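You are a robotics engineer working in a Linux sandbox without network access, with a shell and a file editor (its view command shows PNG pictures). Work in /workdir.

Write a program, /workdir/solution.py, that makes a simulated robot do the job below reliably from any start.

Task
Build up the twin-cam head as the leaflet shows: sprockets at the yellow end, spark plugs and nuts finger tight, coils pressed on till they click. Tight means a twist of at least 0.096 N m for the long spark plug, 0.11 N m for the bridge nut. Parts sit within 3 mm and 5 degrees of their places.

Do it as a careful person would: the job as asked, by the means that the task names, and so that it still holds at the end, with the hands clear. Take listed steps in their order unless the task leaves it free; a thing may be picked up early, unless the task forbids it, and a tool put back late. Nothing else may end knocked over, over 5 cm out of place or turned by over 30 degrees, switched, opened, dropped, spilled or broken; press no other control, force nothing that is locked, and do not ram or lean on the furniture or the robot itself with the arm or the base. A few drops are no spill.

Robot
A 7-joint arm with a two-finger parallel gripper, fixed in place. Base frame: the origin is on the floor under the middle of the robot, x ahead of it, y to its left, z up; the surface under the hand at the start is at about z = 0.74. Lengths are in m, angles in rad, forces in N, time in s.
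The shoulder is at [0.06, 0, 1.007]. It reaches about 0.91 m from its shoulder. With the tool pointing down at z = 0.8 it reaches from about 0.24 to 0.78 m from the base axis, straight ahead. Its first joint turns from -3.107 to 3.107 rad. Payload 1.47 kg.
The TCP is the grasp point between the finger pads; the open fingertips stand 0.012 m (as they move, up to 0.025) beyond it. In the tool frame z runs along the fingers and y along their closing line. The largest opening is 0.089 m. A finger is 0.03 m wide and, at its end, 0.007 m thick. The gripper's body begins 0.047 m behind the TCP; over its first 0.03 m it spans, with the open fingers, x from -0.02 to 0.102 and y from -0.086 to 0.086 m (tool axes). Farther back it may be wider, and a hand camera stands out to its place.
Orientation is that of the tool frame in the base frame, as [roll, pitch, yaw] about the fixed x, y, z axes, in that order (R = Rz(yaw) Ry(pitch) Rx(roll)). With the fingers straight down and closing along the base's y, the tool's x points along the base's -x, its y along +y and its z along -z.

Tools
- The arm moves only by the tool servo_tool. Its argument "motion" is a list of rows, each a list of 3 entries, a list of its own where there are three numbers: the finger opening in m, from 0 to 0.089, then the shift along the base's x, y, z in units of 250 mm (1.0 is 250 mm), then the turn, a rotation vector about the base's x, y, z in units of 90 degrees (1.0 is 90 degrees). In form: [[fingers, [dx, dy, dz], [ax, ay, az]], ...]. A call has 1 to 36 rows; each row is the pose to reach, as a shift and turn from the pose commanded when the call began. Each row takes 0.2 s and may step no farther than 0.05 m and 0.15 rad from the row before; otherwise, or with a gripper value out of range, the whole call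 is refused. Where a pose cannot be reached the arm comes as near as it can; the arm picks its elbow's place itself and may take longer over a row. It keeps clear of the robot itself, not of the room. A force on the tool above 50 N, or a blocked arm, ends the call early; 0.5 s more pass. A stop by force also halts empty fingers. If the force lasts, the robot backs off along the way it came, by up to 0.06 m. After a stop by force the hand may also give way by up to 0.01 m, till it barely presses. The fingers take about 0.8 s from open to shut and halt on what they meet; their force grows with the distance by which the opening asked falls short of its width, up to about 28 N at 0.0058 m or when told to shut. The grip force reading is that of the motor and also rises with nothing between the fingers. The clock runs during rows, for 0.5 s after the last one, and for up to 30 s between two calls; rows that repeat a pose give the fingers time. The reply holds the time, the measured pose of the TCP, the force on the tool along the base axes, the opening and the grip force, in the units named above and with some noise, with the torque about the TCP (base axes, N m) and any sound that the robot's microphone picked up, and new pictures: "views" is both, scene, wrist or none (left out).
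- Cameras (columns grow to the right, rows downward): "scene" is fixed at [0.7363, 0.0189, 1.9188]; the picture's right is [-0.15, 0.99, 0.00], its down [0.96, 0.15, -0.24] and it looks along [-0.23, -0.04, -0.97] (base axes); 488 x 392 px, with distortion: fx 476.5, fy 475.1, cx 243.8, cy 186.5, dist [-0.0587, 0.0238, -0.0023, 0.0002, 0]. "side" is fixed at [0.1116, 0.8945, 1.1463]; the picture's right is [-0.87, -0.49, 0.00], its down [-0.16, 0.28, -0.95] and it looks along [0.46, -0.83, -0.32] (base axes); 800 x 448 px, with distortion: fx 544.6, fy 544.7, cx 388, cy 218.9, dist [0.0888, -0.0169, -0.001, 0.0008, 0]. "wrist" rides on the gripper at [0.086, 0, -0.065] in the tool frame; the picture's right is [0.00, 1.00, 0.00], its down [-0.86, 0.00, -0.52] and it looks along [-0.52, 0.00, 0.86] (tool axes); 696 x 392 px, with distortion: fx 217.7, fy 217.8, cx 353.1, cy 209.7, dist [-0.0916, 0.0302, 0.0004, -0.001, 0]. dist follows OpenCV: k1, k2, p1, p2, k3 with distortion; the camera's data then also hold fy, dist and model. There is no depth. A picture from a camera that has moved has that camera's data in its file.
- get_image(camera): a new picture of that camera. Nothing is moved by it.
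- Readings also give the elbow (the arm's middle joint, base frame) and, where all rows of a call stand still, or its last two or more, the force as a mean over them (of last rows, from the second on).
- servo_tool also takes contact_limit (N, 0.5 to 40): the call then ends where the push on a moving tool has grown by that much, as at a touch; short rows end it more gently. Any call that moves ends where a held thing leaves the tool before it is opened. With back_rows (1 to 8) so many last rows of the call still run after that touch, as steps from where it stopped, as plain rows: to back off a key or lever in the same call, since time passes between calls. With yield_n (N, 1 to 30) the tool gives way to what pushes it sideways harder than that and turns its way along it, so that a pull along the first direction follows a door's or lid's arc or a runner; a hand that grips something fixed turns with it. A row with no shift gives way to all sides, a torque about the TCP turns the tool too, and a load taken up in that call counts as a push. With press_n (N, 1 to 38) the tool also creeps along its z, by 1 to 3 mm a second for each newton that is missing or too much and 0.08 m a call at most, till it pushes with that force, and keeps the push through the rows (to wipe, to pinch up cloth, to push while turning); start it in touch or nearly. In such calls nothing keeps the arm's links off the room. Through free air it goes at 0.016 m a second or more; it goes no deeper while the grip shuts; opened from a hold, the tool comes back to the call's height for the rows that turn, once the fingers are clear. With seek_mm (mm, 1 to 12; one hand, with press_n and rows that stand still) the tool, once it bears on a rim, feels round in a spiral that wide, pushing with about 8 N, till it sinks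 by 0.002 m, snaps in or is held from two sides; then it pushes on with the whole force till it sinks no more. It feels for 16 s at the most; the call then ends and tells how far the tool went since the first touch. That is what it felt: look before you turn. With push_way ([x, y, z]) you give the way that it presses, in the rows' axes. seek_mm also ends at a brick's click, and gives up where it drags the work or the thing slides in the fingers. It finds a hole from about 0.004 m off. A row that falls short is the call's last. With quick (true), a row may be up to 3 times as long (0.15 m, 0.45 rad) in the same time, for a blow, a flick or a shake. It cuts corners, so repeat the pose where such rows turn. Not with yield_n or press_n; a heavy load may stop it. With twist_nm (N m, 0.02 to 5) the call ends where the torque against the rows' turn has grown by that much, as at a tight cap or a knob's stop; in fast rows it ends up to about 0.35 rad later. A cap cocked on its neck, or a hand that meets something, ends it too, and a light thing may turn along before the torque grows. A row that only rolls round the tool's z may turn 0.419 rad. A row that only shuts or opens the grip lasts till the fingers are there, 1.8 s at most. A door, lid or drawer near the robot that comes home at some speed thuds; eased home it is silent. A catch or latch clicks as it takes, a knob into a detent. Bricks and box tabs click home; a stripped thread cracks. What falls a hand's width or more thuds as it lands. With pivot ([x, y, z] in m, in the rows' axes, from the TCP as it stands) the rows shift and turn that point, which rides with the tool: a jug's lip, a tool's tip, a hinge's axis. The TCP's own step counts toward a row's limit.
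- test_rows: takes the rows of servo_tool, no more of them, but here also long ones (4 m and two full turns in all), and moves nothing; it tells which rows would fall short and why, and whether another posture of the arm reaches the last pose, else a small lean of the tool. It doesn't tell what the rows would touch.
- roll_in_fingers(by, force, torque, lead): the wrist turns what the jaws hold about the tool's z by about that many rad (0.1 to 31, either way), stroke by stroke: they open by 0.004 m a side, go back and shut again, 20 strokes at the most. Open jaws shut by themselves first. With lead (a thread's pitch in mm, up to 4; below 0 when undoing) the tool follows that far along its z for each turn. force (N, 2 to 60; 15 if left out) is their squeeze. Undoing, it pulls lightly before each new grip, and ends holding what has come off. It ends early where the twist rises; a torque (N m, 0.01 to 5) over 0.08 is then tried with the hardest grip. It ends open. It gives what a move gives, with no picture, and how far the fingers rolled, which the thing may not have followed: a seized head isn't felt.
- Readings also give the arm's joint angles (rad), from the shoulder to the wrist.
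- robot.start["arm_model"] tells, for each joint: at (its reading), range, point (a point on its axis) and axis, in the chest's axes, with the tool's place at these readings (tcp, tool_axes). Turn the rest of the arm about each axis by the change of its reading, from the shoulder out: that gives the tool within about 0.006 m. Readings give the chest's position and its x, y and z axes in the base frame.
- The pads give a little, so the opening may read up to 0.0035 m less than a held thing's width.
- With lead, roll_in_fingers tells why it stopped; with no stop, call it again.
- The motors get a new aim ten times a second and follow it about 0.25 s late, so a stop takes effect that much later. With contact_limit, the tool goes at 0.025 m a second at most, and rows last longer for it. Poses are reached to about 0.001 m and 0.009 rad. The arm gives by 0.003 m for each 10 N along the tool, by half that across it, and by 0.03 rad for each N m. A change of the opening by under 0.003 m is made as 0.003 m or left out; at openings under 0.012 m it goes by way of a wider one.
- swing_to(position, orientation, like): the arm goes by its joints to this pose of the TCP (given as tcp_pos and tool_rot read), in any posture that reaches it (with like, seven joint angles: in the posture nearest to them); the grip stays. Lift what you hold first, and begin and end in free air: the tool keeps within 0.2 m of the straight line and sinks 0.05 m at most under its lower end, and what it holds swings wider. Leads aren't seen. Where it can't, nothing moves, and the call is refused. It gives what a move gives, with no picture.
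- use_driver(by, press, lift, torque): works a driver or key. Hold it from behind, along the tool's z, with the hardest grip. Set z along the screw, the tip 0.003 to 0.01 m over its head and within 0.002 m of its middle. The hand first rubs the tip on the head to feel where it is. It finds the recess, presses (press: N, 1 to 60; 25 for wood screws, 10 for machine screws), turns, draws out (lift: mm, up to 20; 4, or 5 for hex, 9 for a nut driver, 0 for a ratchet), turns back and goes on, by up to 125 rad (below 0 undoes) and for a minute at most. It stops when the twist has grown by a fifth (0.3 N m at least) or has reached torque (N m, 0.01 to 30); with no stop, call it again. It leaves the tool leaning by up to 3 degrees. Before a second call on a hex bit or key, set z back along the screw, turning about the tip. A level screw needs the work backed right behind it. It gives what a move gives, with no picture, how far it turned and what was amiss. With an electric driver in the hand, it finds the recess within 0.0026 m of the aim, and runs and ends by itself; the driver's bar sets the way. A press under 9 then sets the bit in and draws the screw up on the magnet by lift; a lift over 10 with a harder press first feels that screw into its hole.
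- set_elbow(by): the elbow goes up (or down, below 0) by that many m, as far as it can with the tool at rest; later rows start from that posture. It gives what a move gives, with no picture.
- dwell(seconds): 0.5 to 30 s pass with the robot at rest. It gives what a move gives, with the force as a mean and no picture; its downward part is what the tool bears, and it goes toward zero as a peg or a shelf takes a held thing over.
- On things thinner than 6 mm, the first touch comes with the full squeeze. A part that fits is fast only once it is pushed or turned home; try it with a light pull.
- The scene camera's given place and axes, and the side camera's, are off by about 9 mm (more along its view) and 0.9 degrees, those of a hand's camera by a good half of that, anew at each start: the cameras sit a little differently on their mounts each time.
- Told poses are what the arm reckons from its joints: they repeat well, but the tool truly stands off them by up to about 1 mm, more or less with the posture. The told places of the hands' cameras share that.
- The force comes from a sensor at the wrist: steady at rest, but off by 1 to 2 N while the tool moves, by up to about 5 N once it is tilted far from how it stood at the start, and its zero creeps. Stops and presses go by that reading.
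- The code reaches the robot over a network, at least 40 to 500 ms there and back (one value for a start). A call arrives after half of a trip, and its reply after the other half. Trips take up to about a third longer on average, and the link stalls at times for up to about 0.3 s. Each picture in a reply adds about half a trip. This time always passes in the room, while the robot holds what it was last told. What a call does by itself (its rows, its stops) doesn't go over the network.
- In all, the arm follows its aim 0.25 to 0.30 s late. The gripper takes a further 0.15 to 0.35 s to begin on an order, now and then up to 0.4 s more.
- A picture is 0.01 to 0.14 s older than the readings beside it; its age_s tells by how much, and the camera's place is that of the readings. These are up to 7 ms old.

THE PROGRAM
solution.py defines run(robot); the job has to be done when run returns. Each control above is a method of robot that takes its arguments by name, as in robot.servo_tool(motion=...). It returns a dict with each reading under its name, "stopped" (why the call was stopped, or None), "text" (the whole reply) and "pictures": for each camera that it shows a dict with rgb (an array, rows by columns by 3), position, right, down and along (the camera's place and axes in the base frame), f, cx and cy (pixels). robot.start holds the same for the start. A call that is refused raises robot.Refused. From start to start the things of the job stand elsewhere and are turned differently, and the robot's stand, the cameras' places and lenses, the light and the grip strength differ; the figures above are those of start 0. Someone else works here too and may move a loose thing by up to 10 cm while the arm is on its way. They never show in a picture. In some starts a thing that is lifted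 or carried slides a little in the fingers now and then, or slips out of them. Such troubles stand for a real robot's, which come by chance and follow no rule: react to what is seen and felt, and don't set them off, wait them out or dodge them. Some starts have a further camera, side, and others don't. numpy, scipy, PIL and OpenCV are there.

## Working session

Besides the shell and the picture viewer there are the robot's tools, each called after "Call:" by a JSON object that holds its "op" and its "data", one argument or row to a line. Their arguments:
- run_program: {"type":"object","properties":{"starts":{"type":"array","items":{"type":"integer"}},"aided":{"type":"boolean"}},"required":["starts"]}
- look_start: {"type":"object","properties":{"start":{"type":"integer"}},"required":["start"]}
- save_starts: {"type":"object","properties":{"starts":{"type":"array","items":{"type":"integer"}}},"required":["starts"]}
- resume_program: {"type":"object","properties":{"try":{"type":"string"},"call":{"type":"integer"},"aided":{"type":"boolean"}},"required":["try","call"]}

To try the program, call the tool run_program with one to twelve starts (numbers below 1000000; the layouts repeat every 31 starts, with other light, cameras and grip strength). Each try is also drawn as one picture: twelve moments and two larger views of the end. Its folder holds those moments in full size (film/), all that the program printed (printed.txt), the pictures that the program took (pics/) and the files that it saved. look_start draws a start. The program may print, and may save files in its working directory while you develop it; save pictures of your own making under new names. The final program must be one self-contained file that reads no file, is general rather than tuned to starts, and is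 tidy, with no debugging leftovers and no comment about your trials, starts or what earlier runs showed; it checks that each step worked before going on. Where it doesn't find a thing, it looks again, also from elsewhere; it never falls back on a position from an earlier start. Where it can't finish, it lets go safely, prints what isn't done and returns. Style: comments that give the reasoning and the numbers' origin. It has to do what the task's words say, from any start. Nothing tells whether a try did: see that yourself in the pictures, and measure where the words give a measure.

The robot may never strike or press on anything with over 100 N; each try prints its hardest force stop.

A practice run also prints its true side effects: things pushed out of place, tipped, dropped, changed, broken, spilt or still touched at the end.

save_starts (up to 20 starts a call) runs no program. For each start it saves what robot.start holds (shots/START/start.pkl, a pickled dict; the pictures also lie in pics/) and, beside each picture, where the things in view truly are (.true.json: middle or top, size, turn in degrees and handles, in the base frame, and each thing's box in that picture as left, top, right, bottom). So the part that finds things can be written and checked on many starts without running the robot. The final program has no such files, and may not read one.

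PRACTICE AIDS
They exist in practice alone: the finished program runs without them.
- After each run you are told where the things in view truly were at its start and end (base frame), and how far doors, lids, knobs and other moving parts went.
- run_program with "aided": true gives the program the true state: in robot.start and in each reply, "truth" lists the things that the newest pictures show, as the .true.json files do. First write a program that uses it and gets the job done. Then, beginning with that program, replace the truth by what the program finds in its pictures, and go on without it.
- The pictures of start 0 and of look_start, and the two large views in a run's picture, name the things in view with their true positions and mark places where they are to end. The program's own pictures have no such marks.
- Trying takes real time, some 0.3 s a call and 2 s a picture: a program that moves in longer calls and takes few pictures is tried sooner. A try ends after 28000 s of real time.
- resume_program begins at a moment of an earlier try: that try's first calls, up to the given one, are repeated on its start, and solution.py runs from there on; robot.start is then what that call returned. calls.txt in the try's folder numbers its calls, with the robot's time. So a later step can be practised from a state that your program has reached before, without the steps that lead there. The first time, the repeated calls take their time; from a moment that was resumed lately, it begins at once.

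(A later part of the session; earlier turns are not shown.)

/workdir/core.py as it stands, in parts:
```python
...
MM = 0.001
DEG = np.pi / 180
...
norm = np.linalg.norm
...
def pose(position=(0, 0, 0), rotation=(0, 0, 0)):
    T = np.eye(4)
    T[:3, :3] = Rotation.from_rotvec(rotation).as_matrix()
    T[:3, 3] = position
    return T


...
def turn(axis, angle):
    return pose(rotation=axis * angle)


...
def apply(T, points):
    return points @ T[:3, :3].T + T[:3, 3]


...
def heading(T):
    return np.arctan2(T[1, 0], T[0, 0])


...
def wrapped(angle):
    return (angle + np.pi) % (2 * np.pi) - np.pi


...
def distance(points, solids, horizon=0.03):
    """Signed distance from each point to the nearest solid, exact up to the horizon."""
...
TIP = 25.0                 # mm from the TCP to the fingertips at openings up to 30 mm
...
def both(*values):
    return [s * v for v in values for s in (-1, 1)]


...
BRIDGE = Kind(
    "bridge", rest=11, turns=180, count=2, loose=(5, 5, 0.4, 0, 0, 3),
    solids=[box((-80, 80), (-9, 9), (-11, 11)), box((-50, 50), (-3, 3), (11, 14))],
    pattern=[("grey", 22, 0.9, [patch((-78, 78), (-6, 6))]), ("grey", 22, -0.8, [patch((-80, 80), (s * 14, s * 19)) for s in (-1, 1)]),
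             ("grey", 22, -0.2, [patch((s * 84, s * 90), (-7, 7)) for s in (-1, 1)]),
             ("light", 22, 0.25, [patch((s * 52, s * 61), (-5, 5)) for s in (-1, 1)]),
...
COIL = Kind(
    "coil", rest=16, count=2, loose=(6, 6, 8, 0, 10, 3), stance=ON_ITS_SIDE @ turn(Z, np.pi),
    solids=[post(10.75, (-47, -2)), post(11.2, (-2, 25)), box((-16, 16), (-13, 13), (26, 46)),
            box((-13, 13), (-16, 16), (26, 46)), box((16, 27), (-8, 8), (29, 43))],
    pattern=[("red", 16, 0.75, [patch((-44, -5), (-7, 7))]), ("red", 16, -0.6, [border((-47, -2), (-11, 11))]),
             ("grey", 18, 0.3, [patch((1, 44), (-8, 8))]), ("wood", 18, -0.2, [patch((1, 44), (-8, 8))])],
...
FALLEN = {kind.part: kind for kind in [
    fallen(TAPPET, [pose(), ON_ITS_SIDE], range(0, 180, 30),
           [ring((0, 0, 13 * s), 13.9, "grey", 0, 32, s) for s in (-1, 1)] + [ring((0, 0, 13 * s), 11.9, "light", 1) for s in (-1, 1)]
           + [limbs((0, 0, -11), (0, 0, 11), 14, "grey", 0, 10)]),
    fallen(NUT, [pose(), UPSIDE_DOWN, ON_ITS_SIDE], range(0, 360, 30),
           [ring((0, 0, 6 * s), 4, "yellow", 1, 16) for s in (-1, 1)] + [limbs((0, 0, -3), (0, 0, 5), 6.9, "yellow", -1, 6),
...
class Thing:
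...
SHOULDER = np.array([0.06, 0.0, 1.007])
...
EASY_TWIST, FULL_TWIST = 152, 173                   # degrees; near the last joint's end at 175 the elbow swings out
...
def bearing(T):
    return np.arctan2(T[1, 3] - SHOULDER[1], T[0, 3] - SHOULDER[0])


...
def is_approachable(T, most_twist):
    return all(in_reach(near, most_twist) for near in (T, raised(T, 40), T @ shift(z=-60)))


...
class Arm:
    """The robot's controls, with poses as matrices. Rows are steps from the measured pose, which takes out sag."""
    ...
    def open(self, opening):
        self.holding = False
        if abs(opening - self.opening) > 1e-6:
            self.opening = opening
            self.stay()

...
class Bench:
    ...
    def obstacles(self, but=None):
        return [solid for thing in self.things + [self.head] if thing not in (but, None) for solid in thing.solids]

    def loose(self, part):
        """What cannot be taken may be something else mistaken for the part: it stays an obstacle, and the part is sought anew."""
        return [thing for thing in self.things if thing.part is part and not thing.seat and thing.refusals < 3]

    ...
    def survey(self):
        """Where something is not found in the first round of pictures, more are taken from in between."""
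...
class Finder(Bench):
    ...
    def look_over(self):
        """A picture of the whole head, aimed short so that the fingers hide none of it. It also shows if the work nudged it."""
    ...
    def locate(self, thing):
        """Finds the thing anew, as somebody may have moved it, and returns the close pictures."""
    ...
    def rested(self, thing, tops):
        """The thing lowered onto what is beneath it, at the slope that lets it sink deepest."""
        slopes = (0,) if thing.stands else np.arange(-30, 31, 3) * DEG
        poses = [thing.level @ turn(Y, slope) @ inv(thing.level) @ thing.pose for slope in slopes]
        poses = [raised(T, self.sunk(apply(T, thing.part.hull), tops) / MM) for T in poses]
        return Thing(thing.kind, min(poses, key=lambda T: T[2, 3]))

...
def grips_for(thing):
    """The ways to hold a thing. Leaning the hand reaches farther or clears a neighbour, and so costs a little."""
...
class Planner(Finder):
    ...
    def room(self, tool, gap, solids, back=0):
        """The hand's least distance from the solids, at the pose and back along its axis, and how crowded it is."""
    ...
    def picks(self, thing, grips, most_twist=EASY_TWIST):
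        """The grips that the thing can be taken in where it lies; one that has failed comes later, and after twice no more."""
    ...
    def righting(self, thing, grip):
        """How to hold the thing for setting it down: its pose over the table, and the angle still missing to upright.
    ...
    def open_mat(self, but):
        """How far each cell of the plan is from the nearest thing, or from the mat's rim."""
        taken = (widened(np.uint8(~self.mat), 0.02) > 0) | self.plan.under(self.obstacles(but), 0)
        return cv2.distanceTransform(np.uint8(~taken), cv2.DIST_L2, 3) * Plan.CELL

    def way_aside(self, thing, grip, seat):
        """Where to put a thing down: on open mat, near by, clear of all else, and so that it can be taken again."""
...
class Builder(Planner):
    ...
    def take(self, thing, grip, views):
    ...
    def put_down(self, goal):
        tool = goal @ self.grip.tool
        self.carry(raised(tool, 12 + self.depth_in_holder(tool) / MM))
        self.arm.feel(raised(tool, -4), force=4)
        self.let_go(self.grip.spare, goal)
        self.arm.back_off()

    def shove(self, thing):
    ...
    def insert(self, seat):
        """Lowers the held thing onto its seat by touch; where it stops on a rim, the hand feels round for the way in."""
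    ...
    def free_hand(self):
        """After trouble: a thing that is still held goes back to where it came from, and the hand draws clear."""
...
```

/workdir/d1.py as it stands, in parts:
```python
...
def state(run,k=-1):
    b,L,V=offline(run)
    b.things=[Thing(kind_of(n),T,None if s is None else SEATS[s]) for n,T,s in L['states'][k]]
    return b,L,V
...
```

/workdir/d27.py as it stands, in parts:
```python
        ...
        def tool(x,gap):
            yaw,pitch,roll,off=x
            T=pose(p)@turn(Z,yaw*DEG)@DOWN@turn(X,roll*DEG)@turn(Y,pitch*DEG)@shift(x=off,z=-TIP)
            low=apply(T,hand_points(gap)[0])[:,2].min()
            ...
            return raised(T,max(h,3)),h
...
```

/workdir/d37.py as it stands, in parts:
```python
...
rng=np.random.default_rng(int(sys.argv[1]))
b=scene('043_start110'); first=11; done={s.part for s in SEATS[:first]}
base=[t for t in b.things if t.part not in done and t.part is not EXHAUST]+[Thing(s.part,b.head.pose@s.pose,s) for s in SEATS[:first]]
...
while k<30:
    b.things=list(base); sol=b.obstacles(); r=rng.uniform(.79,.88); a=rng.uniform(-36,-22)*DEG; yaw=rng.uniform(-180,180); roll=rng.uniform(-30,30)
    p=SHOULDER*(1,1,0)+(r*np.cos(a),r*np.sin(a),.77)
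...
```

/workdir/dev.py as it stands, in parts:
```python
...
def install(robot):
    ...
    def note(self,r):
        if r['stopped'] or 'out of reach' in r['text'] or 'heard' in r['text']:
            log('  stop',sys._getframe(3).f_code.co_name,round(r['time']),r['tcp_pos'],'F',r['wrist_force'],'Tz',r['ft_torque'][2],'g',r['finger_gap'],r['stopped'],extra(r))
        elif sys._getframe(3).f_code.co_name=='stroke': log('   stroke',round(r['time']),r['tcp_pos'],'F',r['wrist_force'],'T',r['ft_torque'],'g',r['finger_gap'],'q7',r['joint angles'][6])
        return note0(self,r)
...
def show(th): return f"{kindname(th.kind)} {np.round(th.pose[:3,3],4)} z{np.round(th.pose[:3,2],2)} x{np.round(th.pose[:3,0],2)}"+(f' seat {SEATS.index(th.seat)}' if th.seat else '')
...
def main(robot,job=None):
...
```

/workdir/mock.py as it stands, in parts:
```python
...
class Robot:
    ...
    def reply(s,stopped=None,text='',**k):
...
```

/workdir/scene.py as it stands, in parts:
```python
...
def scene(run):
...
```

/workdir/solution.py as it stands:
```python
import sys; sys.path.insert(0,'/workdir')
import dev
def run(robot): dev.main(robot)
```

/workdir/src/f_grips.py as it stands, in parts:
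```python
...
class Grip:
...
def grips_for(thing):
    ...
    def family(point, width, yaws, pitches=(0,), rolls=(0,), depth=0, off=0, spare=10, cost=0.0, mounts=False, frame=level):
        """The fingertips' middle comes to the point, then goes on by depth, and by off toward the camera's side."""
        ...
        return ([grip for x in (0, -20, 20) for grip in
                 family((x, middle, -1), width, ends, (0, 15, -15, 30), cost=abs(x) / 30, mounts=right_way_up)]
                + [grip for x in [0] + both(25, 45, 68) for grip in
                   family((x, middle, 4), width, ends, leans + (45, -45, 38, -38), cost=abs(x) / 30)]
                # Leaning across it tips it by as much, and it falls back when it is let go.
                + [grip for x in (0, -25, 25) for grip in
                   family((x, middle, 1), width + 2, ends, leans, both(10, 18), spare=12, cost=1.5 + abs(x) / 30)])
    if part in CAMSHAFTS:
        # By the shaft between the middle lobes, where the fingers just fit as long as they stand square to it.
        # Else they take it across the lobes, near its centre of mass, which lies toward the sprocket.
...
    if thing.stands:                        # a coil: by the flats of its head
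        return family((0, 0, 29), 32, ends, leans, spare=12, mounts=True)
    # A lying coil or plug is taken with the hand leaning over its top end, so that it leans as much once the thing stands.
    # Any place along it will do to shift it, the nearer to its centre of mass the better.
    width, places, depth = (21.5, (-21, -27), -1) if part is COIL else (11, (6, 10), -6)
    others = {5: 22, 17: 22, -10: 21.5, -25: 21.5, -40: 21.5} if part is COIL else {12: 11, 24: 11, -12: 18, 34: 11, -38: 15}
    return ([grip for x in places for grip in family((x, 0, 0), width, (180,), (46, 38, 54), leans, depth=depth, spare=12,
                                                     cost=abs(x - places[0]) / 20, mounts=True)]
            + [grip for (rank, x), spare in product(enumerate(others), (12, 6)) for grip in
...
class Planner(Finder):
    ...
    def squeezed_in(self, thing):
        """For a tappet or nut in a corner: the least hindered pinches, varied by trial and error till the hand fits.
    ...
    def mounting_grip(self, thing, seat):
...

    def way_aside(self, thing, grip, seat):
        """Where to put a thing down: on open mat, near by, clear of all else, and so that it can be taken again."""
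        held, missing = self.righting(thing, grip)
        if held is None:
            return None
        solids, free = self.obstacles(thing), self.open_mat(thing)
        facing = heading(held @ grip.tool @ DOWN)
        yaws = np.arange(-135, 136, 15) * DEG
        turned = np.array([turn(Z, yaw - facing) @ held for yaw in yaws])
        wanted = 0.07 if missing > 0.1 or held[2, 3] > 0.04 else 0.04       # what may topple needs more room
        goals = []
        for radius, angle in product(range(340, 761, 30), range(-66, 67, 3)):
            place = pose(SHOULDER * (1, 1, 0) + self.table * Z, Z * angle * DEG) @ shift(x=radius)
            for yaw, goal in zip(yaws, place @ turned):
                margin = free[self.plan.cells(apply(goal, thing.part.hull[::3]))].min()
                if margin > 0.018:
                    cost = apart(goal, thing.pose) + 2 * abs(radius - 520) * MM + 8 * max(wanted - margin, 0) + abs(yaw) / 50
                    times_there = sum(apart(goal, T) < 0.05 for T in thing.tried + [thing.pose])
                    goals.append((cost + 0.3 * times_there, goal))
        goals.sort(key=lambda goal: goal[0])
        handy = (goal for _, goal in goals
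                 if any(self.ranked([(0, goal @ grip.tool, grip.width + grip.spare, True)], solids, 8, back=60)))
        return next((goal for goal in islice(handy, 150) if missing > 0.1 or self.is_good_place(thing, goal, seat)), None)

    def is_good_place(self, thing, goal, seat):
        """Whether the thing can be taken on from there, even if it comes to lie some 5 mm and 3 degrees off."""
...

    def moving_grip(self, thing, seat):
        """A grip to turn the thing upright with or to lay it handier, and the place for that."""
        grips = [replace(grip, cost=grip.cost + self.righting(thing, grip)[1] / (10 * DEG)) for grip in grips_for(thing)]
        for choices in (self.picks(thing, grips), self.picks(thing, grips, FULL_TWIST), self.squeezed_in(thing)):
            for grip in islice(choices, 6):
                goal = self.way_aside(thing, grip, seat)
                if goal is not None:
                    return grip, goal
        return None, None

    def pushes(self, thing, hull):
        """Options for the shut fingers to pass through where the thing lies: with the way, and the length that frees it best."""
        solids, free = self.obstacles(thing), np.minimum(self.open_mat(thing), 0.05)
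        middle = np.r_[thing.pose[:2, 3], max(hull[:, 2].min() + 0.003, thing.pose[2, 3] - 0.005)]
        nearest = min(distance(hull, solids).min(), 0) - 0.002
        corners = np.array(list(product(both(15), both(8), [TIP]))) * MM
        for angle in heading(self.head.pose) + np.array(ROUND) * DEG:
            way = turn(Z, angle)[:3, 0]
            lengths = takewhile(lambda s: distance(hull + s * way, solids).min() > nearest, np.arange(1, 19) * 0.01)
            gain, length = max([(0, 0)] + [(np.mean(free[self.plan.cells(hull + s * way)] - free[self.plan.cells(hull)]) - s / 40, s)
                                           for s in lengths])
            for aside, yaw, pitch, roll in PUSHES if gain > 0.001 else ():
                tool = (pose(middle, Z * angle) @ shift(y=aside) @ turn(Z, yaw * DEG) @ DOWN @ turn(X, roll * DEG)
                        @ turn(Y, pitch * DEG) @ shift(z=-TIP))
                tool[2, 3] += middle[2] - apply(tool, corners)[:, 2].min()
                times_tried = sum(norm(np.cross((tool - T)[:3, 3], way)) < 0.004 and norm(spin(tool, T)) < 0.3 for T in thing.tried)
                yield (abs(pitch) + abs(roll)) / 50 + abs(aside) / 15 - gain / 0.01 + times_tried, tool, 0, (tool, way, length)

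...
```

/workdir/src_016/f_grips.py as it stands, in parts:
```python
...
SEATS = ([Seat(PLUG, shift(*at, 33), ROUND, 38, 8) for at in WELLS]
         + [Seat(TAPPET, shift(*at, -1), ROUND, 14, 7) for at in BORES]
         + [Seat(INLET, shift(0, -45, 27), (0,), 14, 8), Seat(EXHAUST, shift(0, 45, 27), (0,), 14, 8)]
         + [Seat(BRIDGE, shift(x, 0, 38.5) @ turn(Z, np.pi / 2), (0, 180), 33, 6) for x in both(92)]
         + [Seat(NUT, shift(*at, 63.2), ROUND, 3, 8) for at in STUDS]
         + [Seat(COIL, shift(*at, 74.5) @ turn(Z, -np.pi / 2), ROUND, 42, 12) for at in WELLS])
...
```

```bash
cd /workdir && python3 - <<'E'
s=open('src/f_grips.py').read()
a=s.index('        # By the shaft between the middle lobes'); b=s.index('    if thing.stands:                        # a coil')
new='''        # By the shaft between the middle lobes, where the fingers just fit as long as they stand square to it.
        # Else they take it across the lobes, near its centre of mass, which lies toward the sprocket.
        grips = family((0, 0, 0), 18.4, ends, rolls=range(-30, 31, 10), depth=8, spare=34, mounts=True)
        for x, (spare, depth), roll in product((22, 40, 58), ((20, 8), (8, 4)), range(-77, 78, 11)):
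            nose = max(15.7 * np.cos(roll * DEG) - 8.7, 0)      # how far it stands out along the closing line
            grips += family((x, nose / 2, 0), 30 + nose, ends, leans + tuple(both(38, 45, 52)), depth=depth, spare=spare,
                            frame=turn(X, roll * DEG),
                            cost=2.7 - spare / 10 + abs(x - (40 if part is INLET else 22)) / 12 + abs(roll) / 20)
        return grips
'''
open('src/f_grips.py','w').write(s[:a]+new+s[b:])
s=open('d37.py').read().replace('uniform(.82,.9)','uniform(.79,.88)').replace('k<25','k<30')
open('d37.py','w').write(s)
E
./build.sh; (OMP_NUM_THREADS=1 timeout 500 python3 d37.py 1 > d37a.txt 2>&1 &) ; OMP_NUM_THREADS=1 timeout 500 python3 d37.py 2 > d37b.txt 2>&1; sleep 10; sort -n d37a.txt d37b.txt | tr '\n' ';'
```

```text
0.8 -43 14 move 20 4;0.801 160 -15 move 20 4;0.816 -67 5 move 19 4;0.818 -49 23 move 20 4;0.818 118 -5 move 20 4;0.821 -29 -25 NONE 20 12;0.829 -28 8 move 20 4;0.83 -43 11 move 20 4;0.831 123 12 move 20 4;0.838 -81 -5 NONE 0 4;0.838 23 -18 NONE 2 6;0.841 105 6 move 20 4;0.842 -29 -21 NONE 12 10;0.843 -33 -18 NONE 7 10;0.846 -82 -2 NONE 4 8;0.848 -43 0 move 5 4;0.848 33 -14 move 3 4;0.849 132 8 move 20 4;0.849 97 -17 move 20 4;0.85 -85 -29 NONE 20 10;0.85 158 -29 move 20 5;0.851 -30 12 move 4 3;0.851 52 -6 NONE 0 2;0.852 -145 -4 move 20 4;0.854 -28 25 move 3 4;0.854 -64 3 NONE 0 3;0.855 -76 28 move 4 4;0.856 68 -24 NONE 0 3;0.857 110 20 move 20 4;0.86 113 25 move 20 4;0.86 127 12 move 20 4;0.86 33 -11 NONE 0 2;0.862 -78 19 move 2 3;0.862 140 -10 move 20 4;0.863 -48 -15 NONE 0 2;0.863 -82 -13 NONE 8 10;0.864 -80 -5 NONE 8 10;0.864 132 -28 move 20 4;0.865 -103 8 move 6 4;0.865 -41 4 NONE 0 2;0.865 117 -20 move 16 4;0.865 118 19 move 20 3;0.866 -45 29 NONE 0 2;0.866 110 8 move 19 4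;0.868 37 -13 NONE 0 2;0.869 110 7 move 20 4;0.87 -116 25 move 20 4;0.87 -85 -29 move 7 4;0.87 119 0 move 20 4;0.87 156 7 move 20 4;0.871 -44 -3 NONE 0 2;0.872 -159 -17 move 20 4;0.872 -6 10 NONE 0 2;0.873 -9 4 NONE 0 2;0.874 -128 -17 move 20 3;0.877 -39 -19 NONE 0 2;0.877 15 -13 NONE 0 2;0.877 68 3 NONE 0 2;0.878 -87 -5 NONE 0 2;0.88 -88 -26 NONE 0 2;
```

```bash
cd /workdir && cat > d38.py <<'E'
from scene import *
b=scene('043_start110'); first=11; done={s.part for s in SEATS[:first]}
base=[t for t in b.things if t.part not in done and t.part is not EXHAUST]+[Thing(s.part,b.head.pose@s.pose,s) for s in SEATS[:first]]
import collections
for r,yaw,roll in ((.821,-29,-25),(.85,-85,-29),(.846,-82,-2),(.863,-82,-13)):
    b.things=list(base); a=-30*DEG
    p=SHOULDER*(1,1,0)+(r*np.cos(a),r*np.sin(a),.77)
    th=b.rested(Thing(FALLEN[EXHAUST],pose(p,Z*(a+yaw*DEG))@turn(X,roll*DEG)),np.zeros(b.plan.shape,np.float32)); b.things.append(th)
    print(r,yaw,roll,show(th))
    grips=[replace(g,cost=g.cost+b.righting(th,g)[1]/(10*DEG)) for g in grips_for(th)]
    for g in islice(b.picks(th,grips),4):
        c=collections.Counter(); ig=Builder.is_good_place
        def good(self,*a): r=ig(self,*a); c[r]+=1; return r
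        b.is_good_place=good.__get__(b)
        held,miss=b.righting(th,g); goal=b.way_aside(th,g,SEATS[first])
        print('  hand',np.round((th.pose@g.tool)[:3,2],2),'in cam',np.round(g.tool[:3,2],2),np.round(apply(g.tool,TIP*MM*Z)*1000),'w',round(g.width),g.spare,'miss',round(miss/DEG),dict(c),goal is not None)
E
python3 d38.py
```

```text
0.821 -29 -25 F_EXHAUST [ 0.771  -0.4105  0.7645] z[0.31 0.3  0.9 ] x[ 0.51 -0.85  0.1 ]
  hand [ 0.32 -0.62 -0.72] in cam [ 0.62  0.3  -0.73] [22.  6. -6.] w 36 20 miss 0 {} False
  hand [ 0.37 -0.69 -0.63] in cam [ 0.71  0.26 -0.66] [22.  6. -6.] w 36 20 miss 3 {} False
  hand [ 0.41 -0.44 -0.8 ] in cam [ 0.5   0.47 -0.73] [22.  6. -5.] w 34 20 miss 7 {} False
  hand [ 0.45 -0.54 -0.71] in cam [ 0.62  0.43 -0.66] [22.  6. -5.] w 34 20 miss 11 {} False
0.85 -85 -29 F_EXHAUST [ 0.7961 -0.425   0.7645] z[ 0.48 -0.12  0.87] x[-0.42 -0.9   0.1 ]
  hand [ 0.51 -0.33 -0.79] in cam [ 0.    0.91 -0.41] [22.  4. -2.] w 30 8 miss 12 {} False
  hand [ 0.51 -0.33 -0.79] in cam [ 0.    0.91 -0.41] [22.  4. -2.] w 30 8 miss 12 {} False
  hand [ 0.38 -0.55 -0.74] in cam [ 0.26  0.88 -0.39] [22.  4. -2.] w 30 8 miss 16 {} False
  hand [ 0.38 -0.55 -0.74] in cam [ 0.26  0.88 -0.39] [22.  4. -2.] w 30 8 miss 16 {} False
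0.846 -82 -2 F_EXHAUST [ 0.7927 -0.423   0.7645] z[0.07 0.08 0.99] x[-0.37 -0.92  0.1 ]
  hand [ 0.59 -0.32 -0.74] in cam [ 0.    0.69 -0.72] [22.  4. -2.] w 33 8 miss 0 {} False
  hand [ 0.59 -0.32 -0.74] in cam [ 0.    0.69 -0.72] [22.  4. -2.] w 33 8 miss 0 {} False
  hand [ 0.47 -0.55 -0.69] in cam [ 0.26  0.67 -0.69] [22.  4. -2.] w 33 8 miss 0 {} False
  hand [ 0.47 -0.55 -0.69] in cam [ 0.26  0.67 -0.69] [22.  4. -2.] w 33 8 miss 0 {} False
0.863 -82 -13 F_EXHAUST [ 0.8074 -0.4315  0.7644] z[0.25 0.01 0.97] x[-0.37 -0.92  0.1 ]
  hand [ 0.59 -0.32 -0.74] in cam [ 0.    0.82 -0.57] [22.  3. -2.] w 30 8 miss 1 {} False
  hand [ 0.59 -0.32 -0.74] in cam [ 0.    0.82 -0.57] [22.  3. -2.] w 30 8 miss 1 {} False
  hand [ 0.47 -0.55 -0.69] in cam [ 0.26  0.79 -0.55] [22.  3. -2.] w 30 8 miss 5 {} False
  hand [ 0.47 -0.55 -0.69] in cam [ 0.26  0.79 -0.55] [22.  3. -2.] w 30 8 miss 5 {} False
```

```bash
cd /workdir && cat >> d38.py <<'E'
    c=collections.Counter(); r0=Builder.ranked
    def rk(self,options,solids,least,back=0,most_twist=EASY_TWIST):
        if least==8:
            T=options[0][1]; ap=is_approachable(T,most_twist); c[ap,ap and round(self.room(T,options[0][2],solids,back)[0]*1000)]+=1
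        return r0(self,options,solids,least,back,most_twist)
    b.ranked=rk.__get__(b); b.way_aside(th,g,SEATS[first]); del b.ranked; print('   ',dict(c))
free=b.open_mat(th); cv2.imwrite('pv.png',cv2.resize(np.uint8(np.clip(free*3000,0,200)+55*(free>.018)),None,fx=.6,fy=.6))
E
python3 d38.py | grep -v hand
```

```text
0.821 -29 -25 F_EXHAUST [ 0.771  -0.4105  0.7645] z[0.31 0.3  0.9 ] x[ 0.51 -0.85  0.1 ]
    {(True, -9): 2, (True, -20): 1, (True, -18): 3, (True, -6): 1, (False, False): 34, (True, -8): 1, (True, -2): 1, (True, -40): 2, (True, -7): 2, (True, -13): 1, (True, -29): 1, (True, 1): 1, (True, 3): 1, (True, -4): 1, (True, 5): 5, (True, 4): 1}
0.85 -85 -29 F_EXHAUST [ 0.7961 -0.425   0.7645] z[ 0.48 -0.12  0.87] x[-0.42 -0.9   0.1 ]
    {(False, False): 51, (True, -9): 1, (True, -8): 2, (True, -4): 1}
0.846 -82 -2 F_EXHAUST [ 0.7927 -0.423   0.7645] z[0.07 0.08 0.99] x[-0.37 -0.92  0.1 ]
    {(True, -38): 1, (False, False): 30, (True, -9): 2, (True, -22): 1, (True, -36): 2, (True, -6): 2, (True, -34): 1, (True, -35): 1, (True, -29): 1, (True, -8): 4}
0.863 -82 -13 F_EXHAUST [ 0.8074 -0.4315  0.7644] z[0.25 0.01 0.97] x[-0.37 -0.92  0.1 ]
    {(False, False): 49, (True, -9): 1, (True, -8): 2, (True, -4): 1}
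```

View /workdir/pv.png

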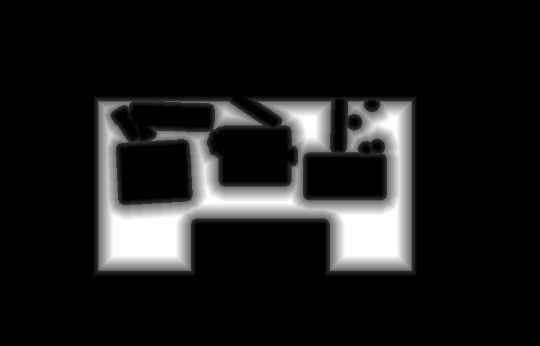

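```bash
cd /workdir && python3 - <<'E'
s=open('src/f_grips.py').read()
s=s.replace('''    def way_aside(self, thing, grip, seat):
        """Where to put a thing down: on open mat, near by, clear of all else, and so that it can be taken again."""
        held, missing = self.righting(thing, grip)
        if held is None:
            return None
''','''    def places_aside(self, thing, grip):
        """Where a thing can be put down, the best first: on open mat, near by, in easy reach and clear of all else."""
        held, missing = self.righting(thing, grip)
        if held is None:
            return []
''')
s=s.replace("product(range(340, 761, 30), range(-66, 67, 3))","product(range(340, 821, 20), range(-66, 67, 3))")
s=s.replace('''        return next((goal for goal in islice(handy, 150) if missing > 0.1 or self.is_good_place(thing, goal, seat)), None)
''','''        return islice(handy, 150)
''')
a=s.index('    def moving_grip'); b=s.index('    def pushes')
s=s[:a]+'''    def moving_grip(self, thing, seat):
        """A grip to turn the thing upright with or to lay it handier, and the place for that.

        At full stretch the hand leans too much to fit in anywhere good; then a place 2 cm nearer is a start."""
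        def stretch(T):
            return norm(apply(T, TIP * MM * Z)[:2] - SHOULDER[:2])

        grips = [replace(grip, cost=grip.cost + self.righting(thing, grip)[1] / (10 * DEG)) for grip in grips_for(thing)]
        makeshifts = [(0.02, None, None)]
        for choices in (self.picks(thing, grips), self.picks(thing, grips, FULL_TWIST), self.squeezed_in(thing)):
            for grip in islice(choices, 6):
                will_tip = self.righting(thing, grip)[1] > 0.1
                for goal in self.places_aside(thing, grip):
                    if stretch(goal @ grip.tool) < 0.78 if will_tip else self.is_good_place(thing, goal, seat):
                        return grip, goal
                    makeshifts.append((stretch(thing.pose @ grip.tool) - stretch(goal @ grip.tool), grip, goal))
        return max(makeshifts, key=lambda makeshift: makeshift[0])[1:]

'''+s[b:]
open('src/f_grips.py','w').write(s)
E
./build.sh; grep -n way_aside *.py src/* | head; cat > d37.py <<'E'
from d1 import *
rng=np.random.default_rng(int(sys.argv[1]))
b,L,V=state(sys.argv[2],10); first=11; seat=SEATS[first]
base=[t for t in b.things if t.part is not EXHAUST]; a0=bearing(b.loose(EXHAUST)[0].pose)
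k=0; flat=np.zeros(b.plan.shape,np.float32)
while k<18:
    b.things=list(base); sol=b.obstacles(); r=rng.uniform(.79,.87); a=a0+rng.uniform(-4,4)*DEG; yaw=rng.uniform(-180,180); roll=rng.uniform(-15,15)
    p=SHOULDER*(1,1,0)+(r*np.cos(a),r*np.sin(a),.77)
    th=b.rested(Thing(FALLEN[EXHAUST],pose(p,Z*(a+yaw*DEG))@turn(X,roll*DEG)),flat); hull=apply(th.pose,EXHAUST.hull)
    if distance(hull,sol).min()<.02: continue
    k+=1; b.things.append(th); t=time.time(); out=[]
    for step in range(4):
        if b.mounting_grip(th,seat): out.append('mount'); break
        g,goal=b.moving_grip(th,seat)
        if g is None: out.append('NONE'); break
        th.tried+=[th.pose@g.tool,goal]; th.pose=goal; out.append((round(float(norm(goal[:2,3]-SHOULDER[:2])),2),round(wrapped(heading(goal)-bearing(goal))/DEG)))
    print(round(r,3),round(yaw),round(roll),out,round(time.time()-t),flush=True)
E
(OMP_NUM_THREADS=1 timeout 540 python3 d37.py 1 043_start110 > d37a.txt 2>&1 &) ; OMP_NUM_THREADS=1 timeout 540 python3 d37.py 2 043_start107 > d37b.txt 2>&1; sleep 20; sort -n d37a.txt; echo; sort -n d37b.txt
```

```text
d38.py:15:        held,miss=b.righting(th,g); goal=b.way_aside(th,g,SEATS[first])
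d38.py:22:    b.ranked=rk.__get__(b); b.way_aside(th,g,SEATS[first]); del b.ranked; print('   ',dict(c))
d8.py:10:        T=th.pose@g.tool; w=b.way_aside(th,g,seat)
0.798 -43 7 [(0.72, -45), 'mount'] 4
0.813 -67 2 [(0.72, -54), 'mount'] 3
0.815 118 -3 [(0.72, -129), 'mount'] 4
0.817 -29 -13 [(0.72, 55), 'mount'] 3
0.832 -38 13 [(0.74, -30), 'mount'] 3
0.835 105 3 [(0.64, 143), 'mount'] 4
0.84 -36 13 [(0.72, 45), 'mount'] 4
0.841 -43 0 [(0.64, -32), 'mount'] 5
0.842 132 4 [(0.64, 147), 'mount'] 4
0.843 97 -9 [(0.72, 120), 'mount'] 3
0.85 110 10 [(0.64, 145), 'mount'] 4
0.854 -78 10 [(0.78, -45), 'mount'] 3
0.857 -41 2 [(0.74, 48), 'mount'] 3
0.857 117 -10 [(0.7, 66), 'mount'] 4
0.857 118 9 [(0.64, 145), 'mount'] 4
0.858 110 4 [(0.64, 145), 'mount'] 3
0.867 15 -7 ['NONE'] 2
0.87 -88 -13 [(0.64, 168), 'mount'] 3

0.797 43 -3 [(0.66, 42), 'mount'] 3
0.798 73 -1 [(0.68, 38), 'mount'] 3
0.799 -107 12 [(0.7, -138), 'mount'] 3
0.804 37 -12 [(0.66, 42), 'mount'] 3
0.825 41 -6 [(0.66, 45), 'mount'] 3
0.826 117 1 [(0.7, -139), 'mount'] 3
0.832 -127 -9 [(0.7, -135), 'mount'] 3
0.836 76 7 [(0.66, 60), 'mount'] 3
0.838 -112 -13 [(0.74, 153), (0.6, 60), 'mount'] 23
0.841 71 -12 [(0.66, 45), 'mount'] 3
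0.844 52 -3 [(0.66, 47), 'mount'] 3
0.847 18 -6 [(0.66, 45), 'mount'] 3
0.85 42 0 [(0.7, 42), 'mount'] 3
0.861 -125 -3 [(0.7, -137), 'mount'] 3
0.861 119 0 [(0.72, -148), 'mount'] 3
0.862 -41 14 ['NONE'] 2
0.867 -39 -9 ['NONE'] 2
0.867 68 2 ['NONE'] 2
```

```bash
cd /workdir && cat > exp6.py <<'E'
import sys; sys.path.insert(0,'/workdir')
import dev
from dev import *
def job(robot):
    b=Builder(Arm(robot)); b.survey(); b.overview=b.look_over(); arm=b.arm
    def attempt(f):
        try: f()
        except Trouble as e: print('  trouble',e); b.free_hand()
    for k in range(3):
        def cam():
            th=b.loose(EXHAUST)[0]; views=b.locate(th); print('cam',show(th))
            g0=core.grips_for; lim=(.75,.6,.75)[k]
            core.grips_for=lambda t:[g for g in g0(t) if t is not th or not g.mounts and abs(g.tool[1,1])<lim]
            try: grip,goal=b.moving_grip(th,SEATS[11])
            finally: core.grips_for=g0
            if grip is None: return print('  no grip')
            print('  grip',np.round(grip.tool[:3,1],2),round(grip.width,1),grip.spare,'hand',np.round((th.pose@grip.tool)[:3,2],2),'goal',np.round(goal[:3,3],3),np.round(goal[:3,2],2))
            b.take(th,grip,views); print('  gap',arm.gap,arm.reply['wrist_force']); th.tried.append(goal); b.put_down(goal)
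        attempt(cam)
    def last():
        th=b.loose(EXHAUST)[0]; b.locate(th); print('cam',show(th))
    attempt(last)
    core.PUSHES=[p for p in core.PUSHES if abs(p[2])==35]
    for th in b.loose(COIL)+b.loose(BRIDGE)[:1]:
        def sh():
            b.locate(th); print('before',show(th)); b.shove(th); print('  expect',show(th)); b.locate(th); print('  after ',show(th))
        attempt(sh)
def run(robot): dev.main(robot,job)
E
cp exp6.py solution.py
```

```text
(no output)
```

Call:
{"op": "run_program", "data": {
  "starts": [108,110],
  "aided": true
}}

```text
start 108: the program ran to its end; ended at 259 s after 105 calls; force stops 0; side effects: none; picture: runs/044_start108/film.png
truly, at the start (base frame, m): bucket tappet middle [0.667, 0.112, 0.753], turned 79.0 degrees; bucket tappet middle [0.663, -0.036, 0.753], turned 90.0 degrees; bucket tappet middle [0.442, 0.222, 0.753], turned 133.0 degrees; bucket tappet middle [0.532, 0.514, 0.753], turned -6.0 degrees; bucket tappet middle [0.74, 0.451, 0.753], turned -18.0 degrees; bucket tappet middle [0.768, 0.313, 0.753], turned -8.0 degrees; bucket tappet middle [0.402, 0.436, 0.753], turned 138.0 degrees; bucket tappet middle [0.784, 0.244, 0.753], turned -168.0 degrees; inlet camshaft middle [0.507, -0.346, 0.783], turned -91.0 degrees; exhaust camshaft middle [0.648, -0.291, 0.764], turned 92.0 degrees; cam bridge middle [0.374, -0.027, 0.752], turned 170.0 degrees; cam bridge middle [0.32, 0.077, 0.752], turned 3.0 degrees; long spark plug middle [0.395, -0.2, 0.788], turned -90.0 degrees; long spark plug middle [0.395, -0.26, 0.788], turned -90.0 degrees; pencil coil middle [0.328, -0.299, 0.754], turned -88.0 degrees; pencil coil middle [0.396, -0.465, 0.755], turned -101.0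 degrees
truly, at the end (base frame, m): bucket tappet middle [0.667, 0.112, 0.753], turned 79.0 degrees; bucket tappet middle [0.663, -0.036, 0.753], turned 90.0 degrees; bucket tappet middle [0.442, 0.222, 0.753], turned 133.0 degrees; bucket tappet middle [0.532, 0.514, 0.753], turned -6.0 degrees; bucket tappet middle [0.74, 0.451, 0.753], turned -18.0 degrees; bucket tappet middle [0.768, 0.313, 0.753], turned -8.0 degrees; bucket tappet middle [0.402, 0.436, 0.753], turned 138.0 degrees; bucket tappet middle [0.784, 0.244, 0.753], turned -168.0 degrees; inlet camshaft middle [0.507, -0.346, 0.783], turned -91.0 degrees; exhaust camshaft middle [0.648, -0.291, 0.764], turned 92.0 degrees; cam bridge middle [0.374, -0.027, 0.752], turned 170.0 degrees; cam bridge middle [0.32, 0.077, 0.752], turned 3.0 degrees; long spark plug middle [0.395, -0.2, 0.788], turned -90.0 degrees; long spark plug middle [0.395, -0.26, 0.788], turned -90.0 degrees; pencil coil middle [0.328, -0.299, 0.754], turned -88.0 degrees; pencil coil middle [0.427, -0.506, 0.754], turned -21.0 degrees
cam EXHAUST [ 0.6485 -0.3     0.7634] z[ 0.   -0.11  0.99] x[-0.03  0.99  0.11]
  no grip
cam EXHAUST [ 0.6485 -0.3     0.7633] z[ 0.   -0.11  0.99] x[-0.03  0.99  0.11]
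  no grip
cam EXHAUST [ 0.6486 -0.3001  0.7634] z[ 0.   -0.11  0.99] x[-0.03  0.99  0.11]
  no grip
cam EXHAUST [ 0.6486 -0.3     0.7636] z[ 0.   -0.11  0.99] x[-0.03  0.99  0.11]
before COIL [ 0.3996 -0.4595  0.7571] z[-0.86  0.5   0.12] x[-0.52 -0.84 -0.17]
  expect F_COIL [ 0.4271 -0.5074  0.7575] z[-0.86  0.5   0.12] x[-0.52 -0.84 -0.17]
  after  F_COIL [ 0.4296 -0.4998  0.7545] z[-0.93  0.35  0.07] x[-0.34 -0.92  0.17]
before COIL [ 0.3343 -0.298   0.7543] z[-0.02  1.    0.06] x[-0.98 -0.03  0.17]
  trouble there is no way to take the coil
before BRIDGE [ 0.3735 -0.0272  0.752 ] z[0. 0. 1.] x[0.17 0.99 0.  ]
  trouble there is no way to take the bridge

start 110: the program ran to its end; ended at 411 s after 145 calls; force stops 0; side effects: none; picture: runs/044_start110/film.png
truly, at the start (base frame, m): bucket tappet middle [0.749, 0.115, 0.753], turned 94.0 degrees; bucket tappet middle [0.458, 0.33, 0.753], turned -58.0 degrees; bucket tappet middle [0.742, -0.003, 0.753], turned 41.0 degrees; bucket tappet middle [0.373, 0.295, 0.753], turned -92.0 degrees; bucket tappet middle [0.395, 0.083, 0.753], turned 14.0 degrees; bucket tappet middle [0.509, 0.125, 0.753], turned 143.0 degrees; bucket tappet middle [0.464, 0.385, 0.753], turned -114.0 degrees; bucket tappet middle [0.566, 0.406, 0.753], turned 166.0 degrees; inlet camshaft middle [0.582, -0.412, 0.783], turned -87.0 degrees; exhaust camshaft middle [0.81, -0.403, 0.764], turned -72.0 degrees; cam bridge middle [0.415, -0.05, 0.752], turned 146.0 degrees; cam bridge middle [0.465, 0.229, 0.752], turned -91.0 degrees; long spark plug middle [0.441, -0.235, 0.788], turned -92.0 degrees; long spark plug middle [0.439, -0.295, 0.788], turned -92.0 degrees; pencil coil middle [0.459, -0.428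, 0.76], turned 113.0 degrees; pencil coil middle [0.469, -0.481, 0.754], turned 32.0 degrees
truly, at the end (base frame, m): bucket tappet middle [0.749, 0.115, 0.753], turned 94.0 degrees; bucket tappet middle [0.458, 0.33, 0.753], turned -58.0 degrees; bucket tappet middle [0.742, -0.003, 0.753], turned 41.0 degrees; bucket tappet middle [0.373, 0.295, 0.753], turned -92.0 degrees; bucket tappet middle [0.395, 0.083, 0.753], turned 14.0 degrees; bucket tappet middle [0.509, 0.125, 0.753], turned 143.0 degrees; bucket tappet middle [0.464, 0.385, 0.753], turned -114.0 degrees; bucket tappet middle [0.566, 0.406, 0.753], turned 166.0 degrees; inlet camshaft middle [0.582, -0.412, 0.783], turned -87.0 degrees; exhaust camshaft middle [0.81, -0.403, 0.764], turned -72.0 degrees; cam bridge middle [0.415, -0.05, 0.752], turned 146.0 degrees; cam bridge middle [0.461, 0.214, 0.752], turned -95.0 degrees; long spark plug middle [0.441, -0.235, 0.788], turned -92.0 degrees; long spark plug middle [0.439, -0.295, 0.788], turned -92.0 degrees; pencil coil middle [0.47, -0.443, 0.762], turned 31.0 degrees; pencil coil middle [0.436, -0.502, 0.754], turned 34.0 degrees
cam F_EXHAUST [ 0.8062 -0.3938  0.7626] z[-0.02  0.11  0.99] x[ 0.31 -0.95  0.11]
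  no grip
cam F_EXHAUST [ 0.8062 -0.394   0.7627] z[-0.01  0.11  0.99] x[ 0.31 -0.95  0.11]
  no grip
cam F_EXHAUST [ 0.8062 -0.394   0.7628] z[-0.    0.12  0.99] x[ 0.31 -0.95  0.11]
  no grip
cam F_EXHAUST [ 0.8065 -0.394   0.7629] z[-0.    0.11  0.99] x[ 0.31 -0.95  0.11]
before COIL [ 0.4646 -0.475   0.7548] z[-0.84 -0.54  0.05] x[ 0.54 -0.83  0.17]
  expect F_COIL [ 0.4263 -0.4974  0.755 ] z[-0.84 -0.54  0.05] x[ 0.54 -0.83  0.17]
  after  F_COIL [ 0.432  -0.4957  0.7543] z[-0.82 -0.57  0.05] x[ 0.57 -0.81  0.17]
before COIL [ 0.4614 -0.4325  0.7641] z[ 0.89  0.46 -0.04] x[-0.44  0.83 -0.34]
  expect F_COIL [ 0.4745 -0.4543  0.7639] z[ 0.89  0.46 -0.04] x[-0.44  0.83 -0.34]
  after  F_COIL [ 0.4723 -0.4478  0.7621] z[ 0.86  0.5  -0.11] x[-0.48  0.86  0.18]
before BRIDGE [0.4646 0.2285 0.7518] z[0. 0. 1.] x[ 1.   -0.02  0.  ]
  expect F_BRIDGE [0.4522 0.2064 0.752 ] z[0. 0. 1.] x[ 1.   -0.02  0.  ]
  after  F_BRIDGE [0.4605 0.2133 0.7518] z[-0.  0.  1.] x[-1.    0.09 -0.  ]
```

```bash
cd /workdir && cat build.sh && ./build.sh && wc -l core.py && (time timeout 500 python3 mock.py 017_start1 2>&1 | tail -5)
```

```text
#!/bin/sh
cd /workdir && cat src/[a-z]_*.py > core.py
2180 core.py
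The head is built up.
sim 1628 real 46
real	1m5.211s
user	1m11.199s
sys	0m1.257s
```

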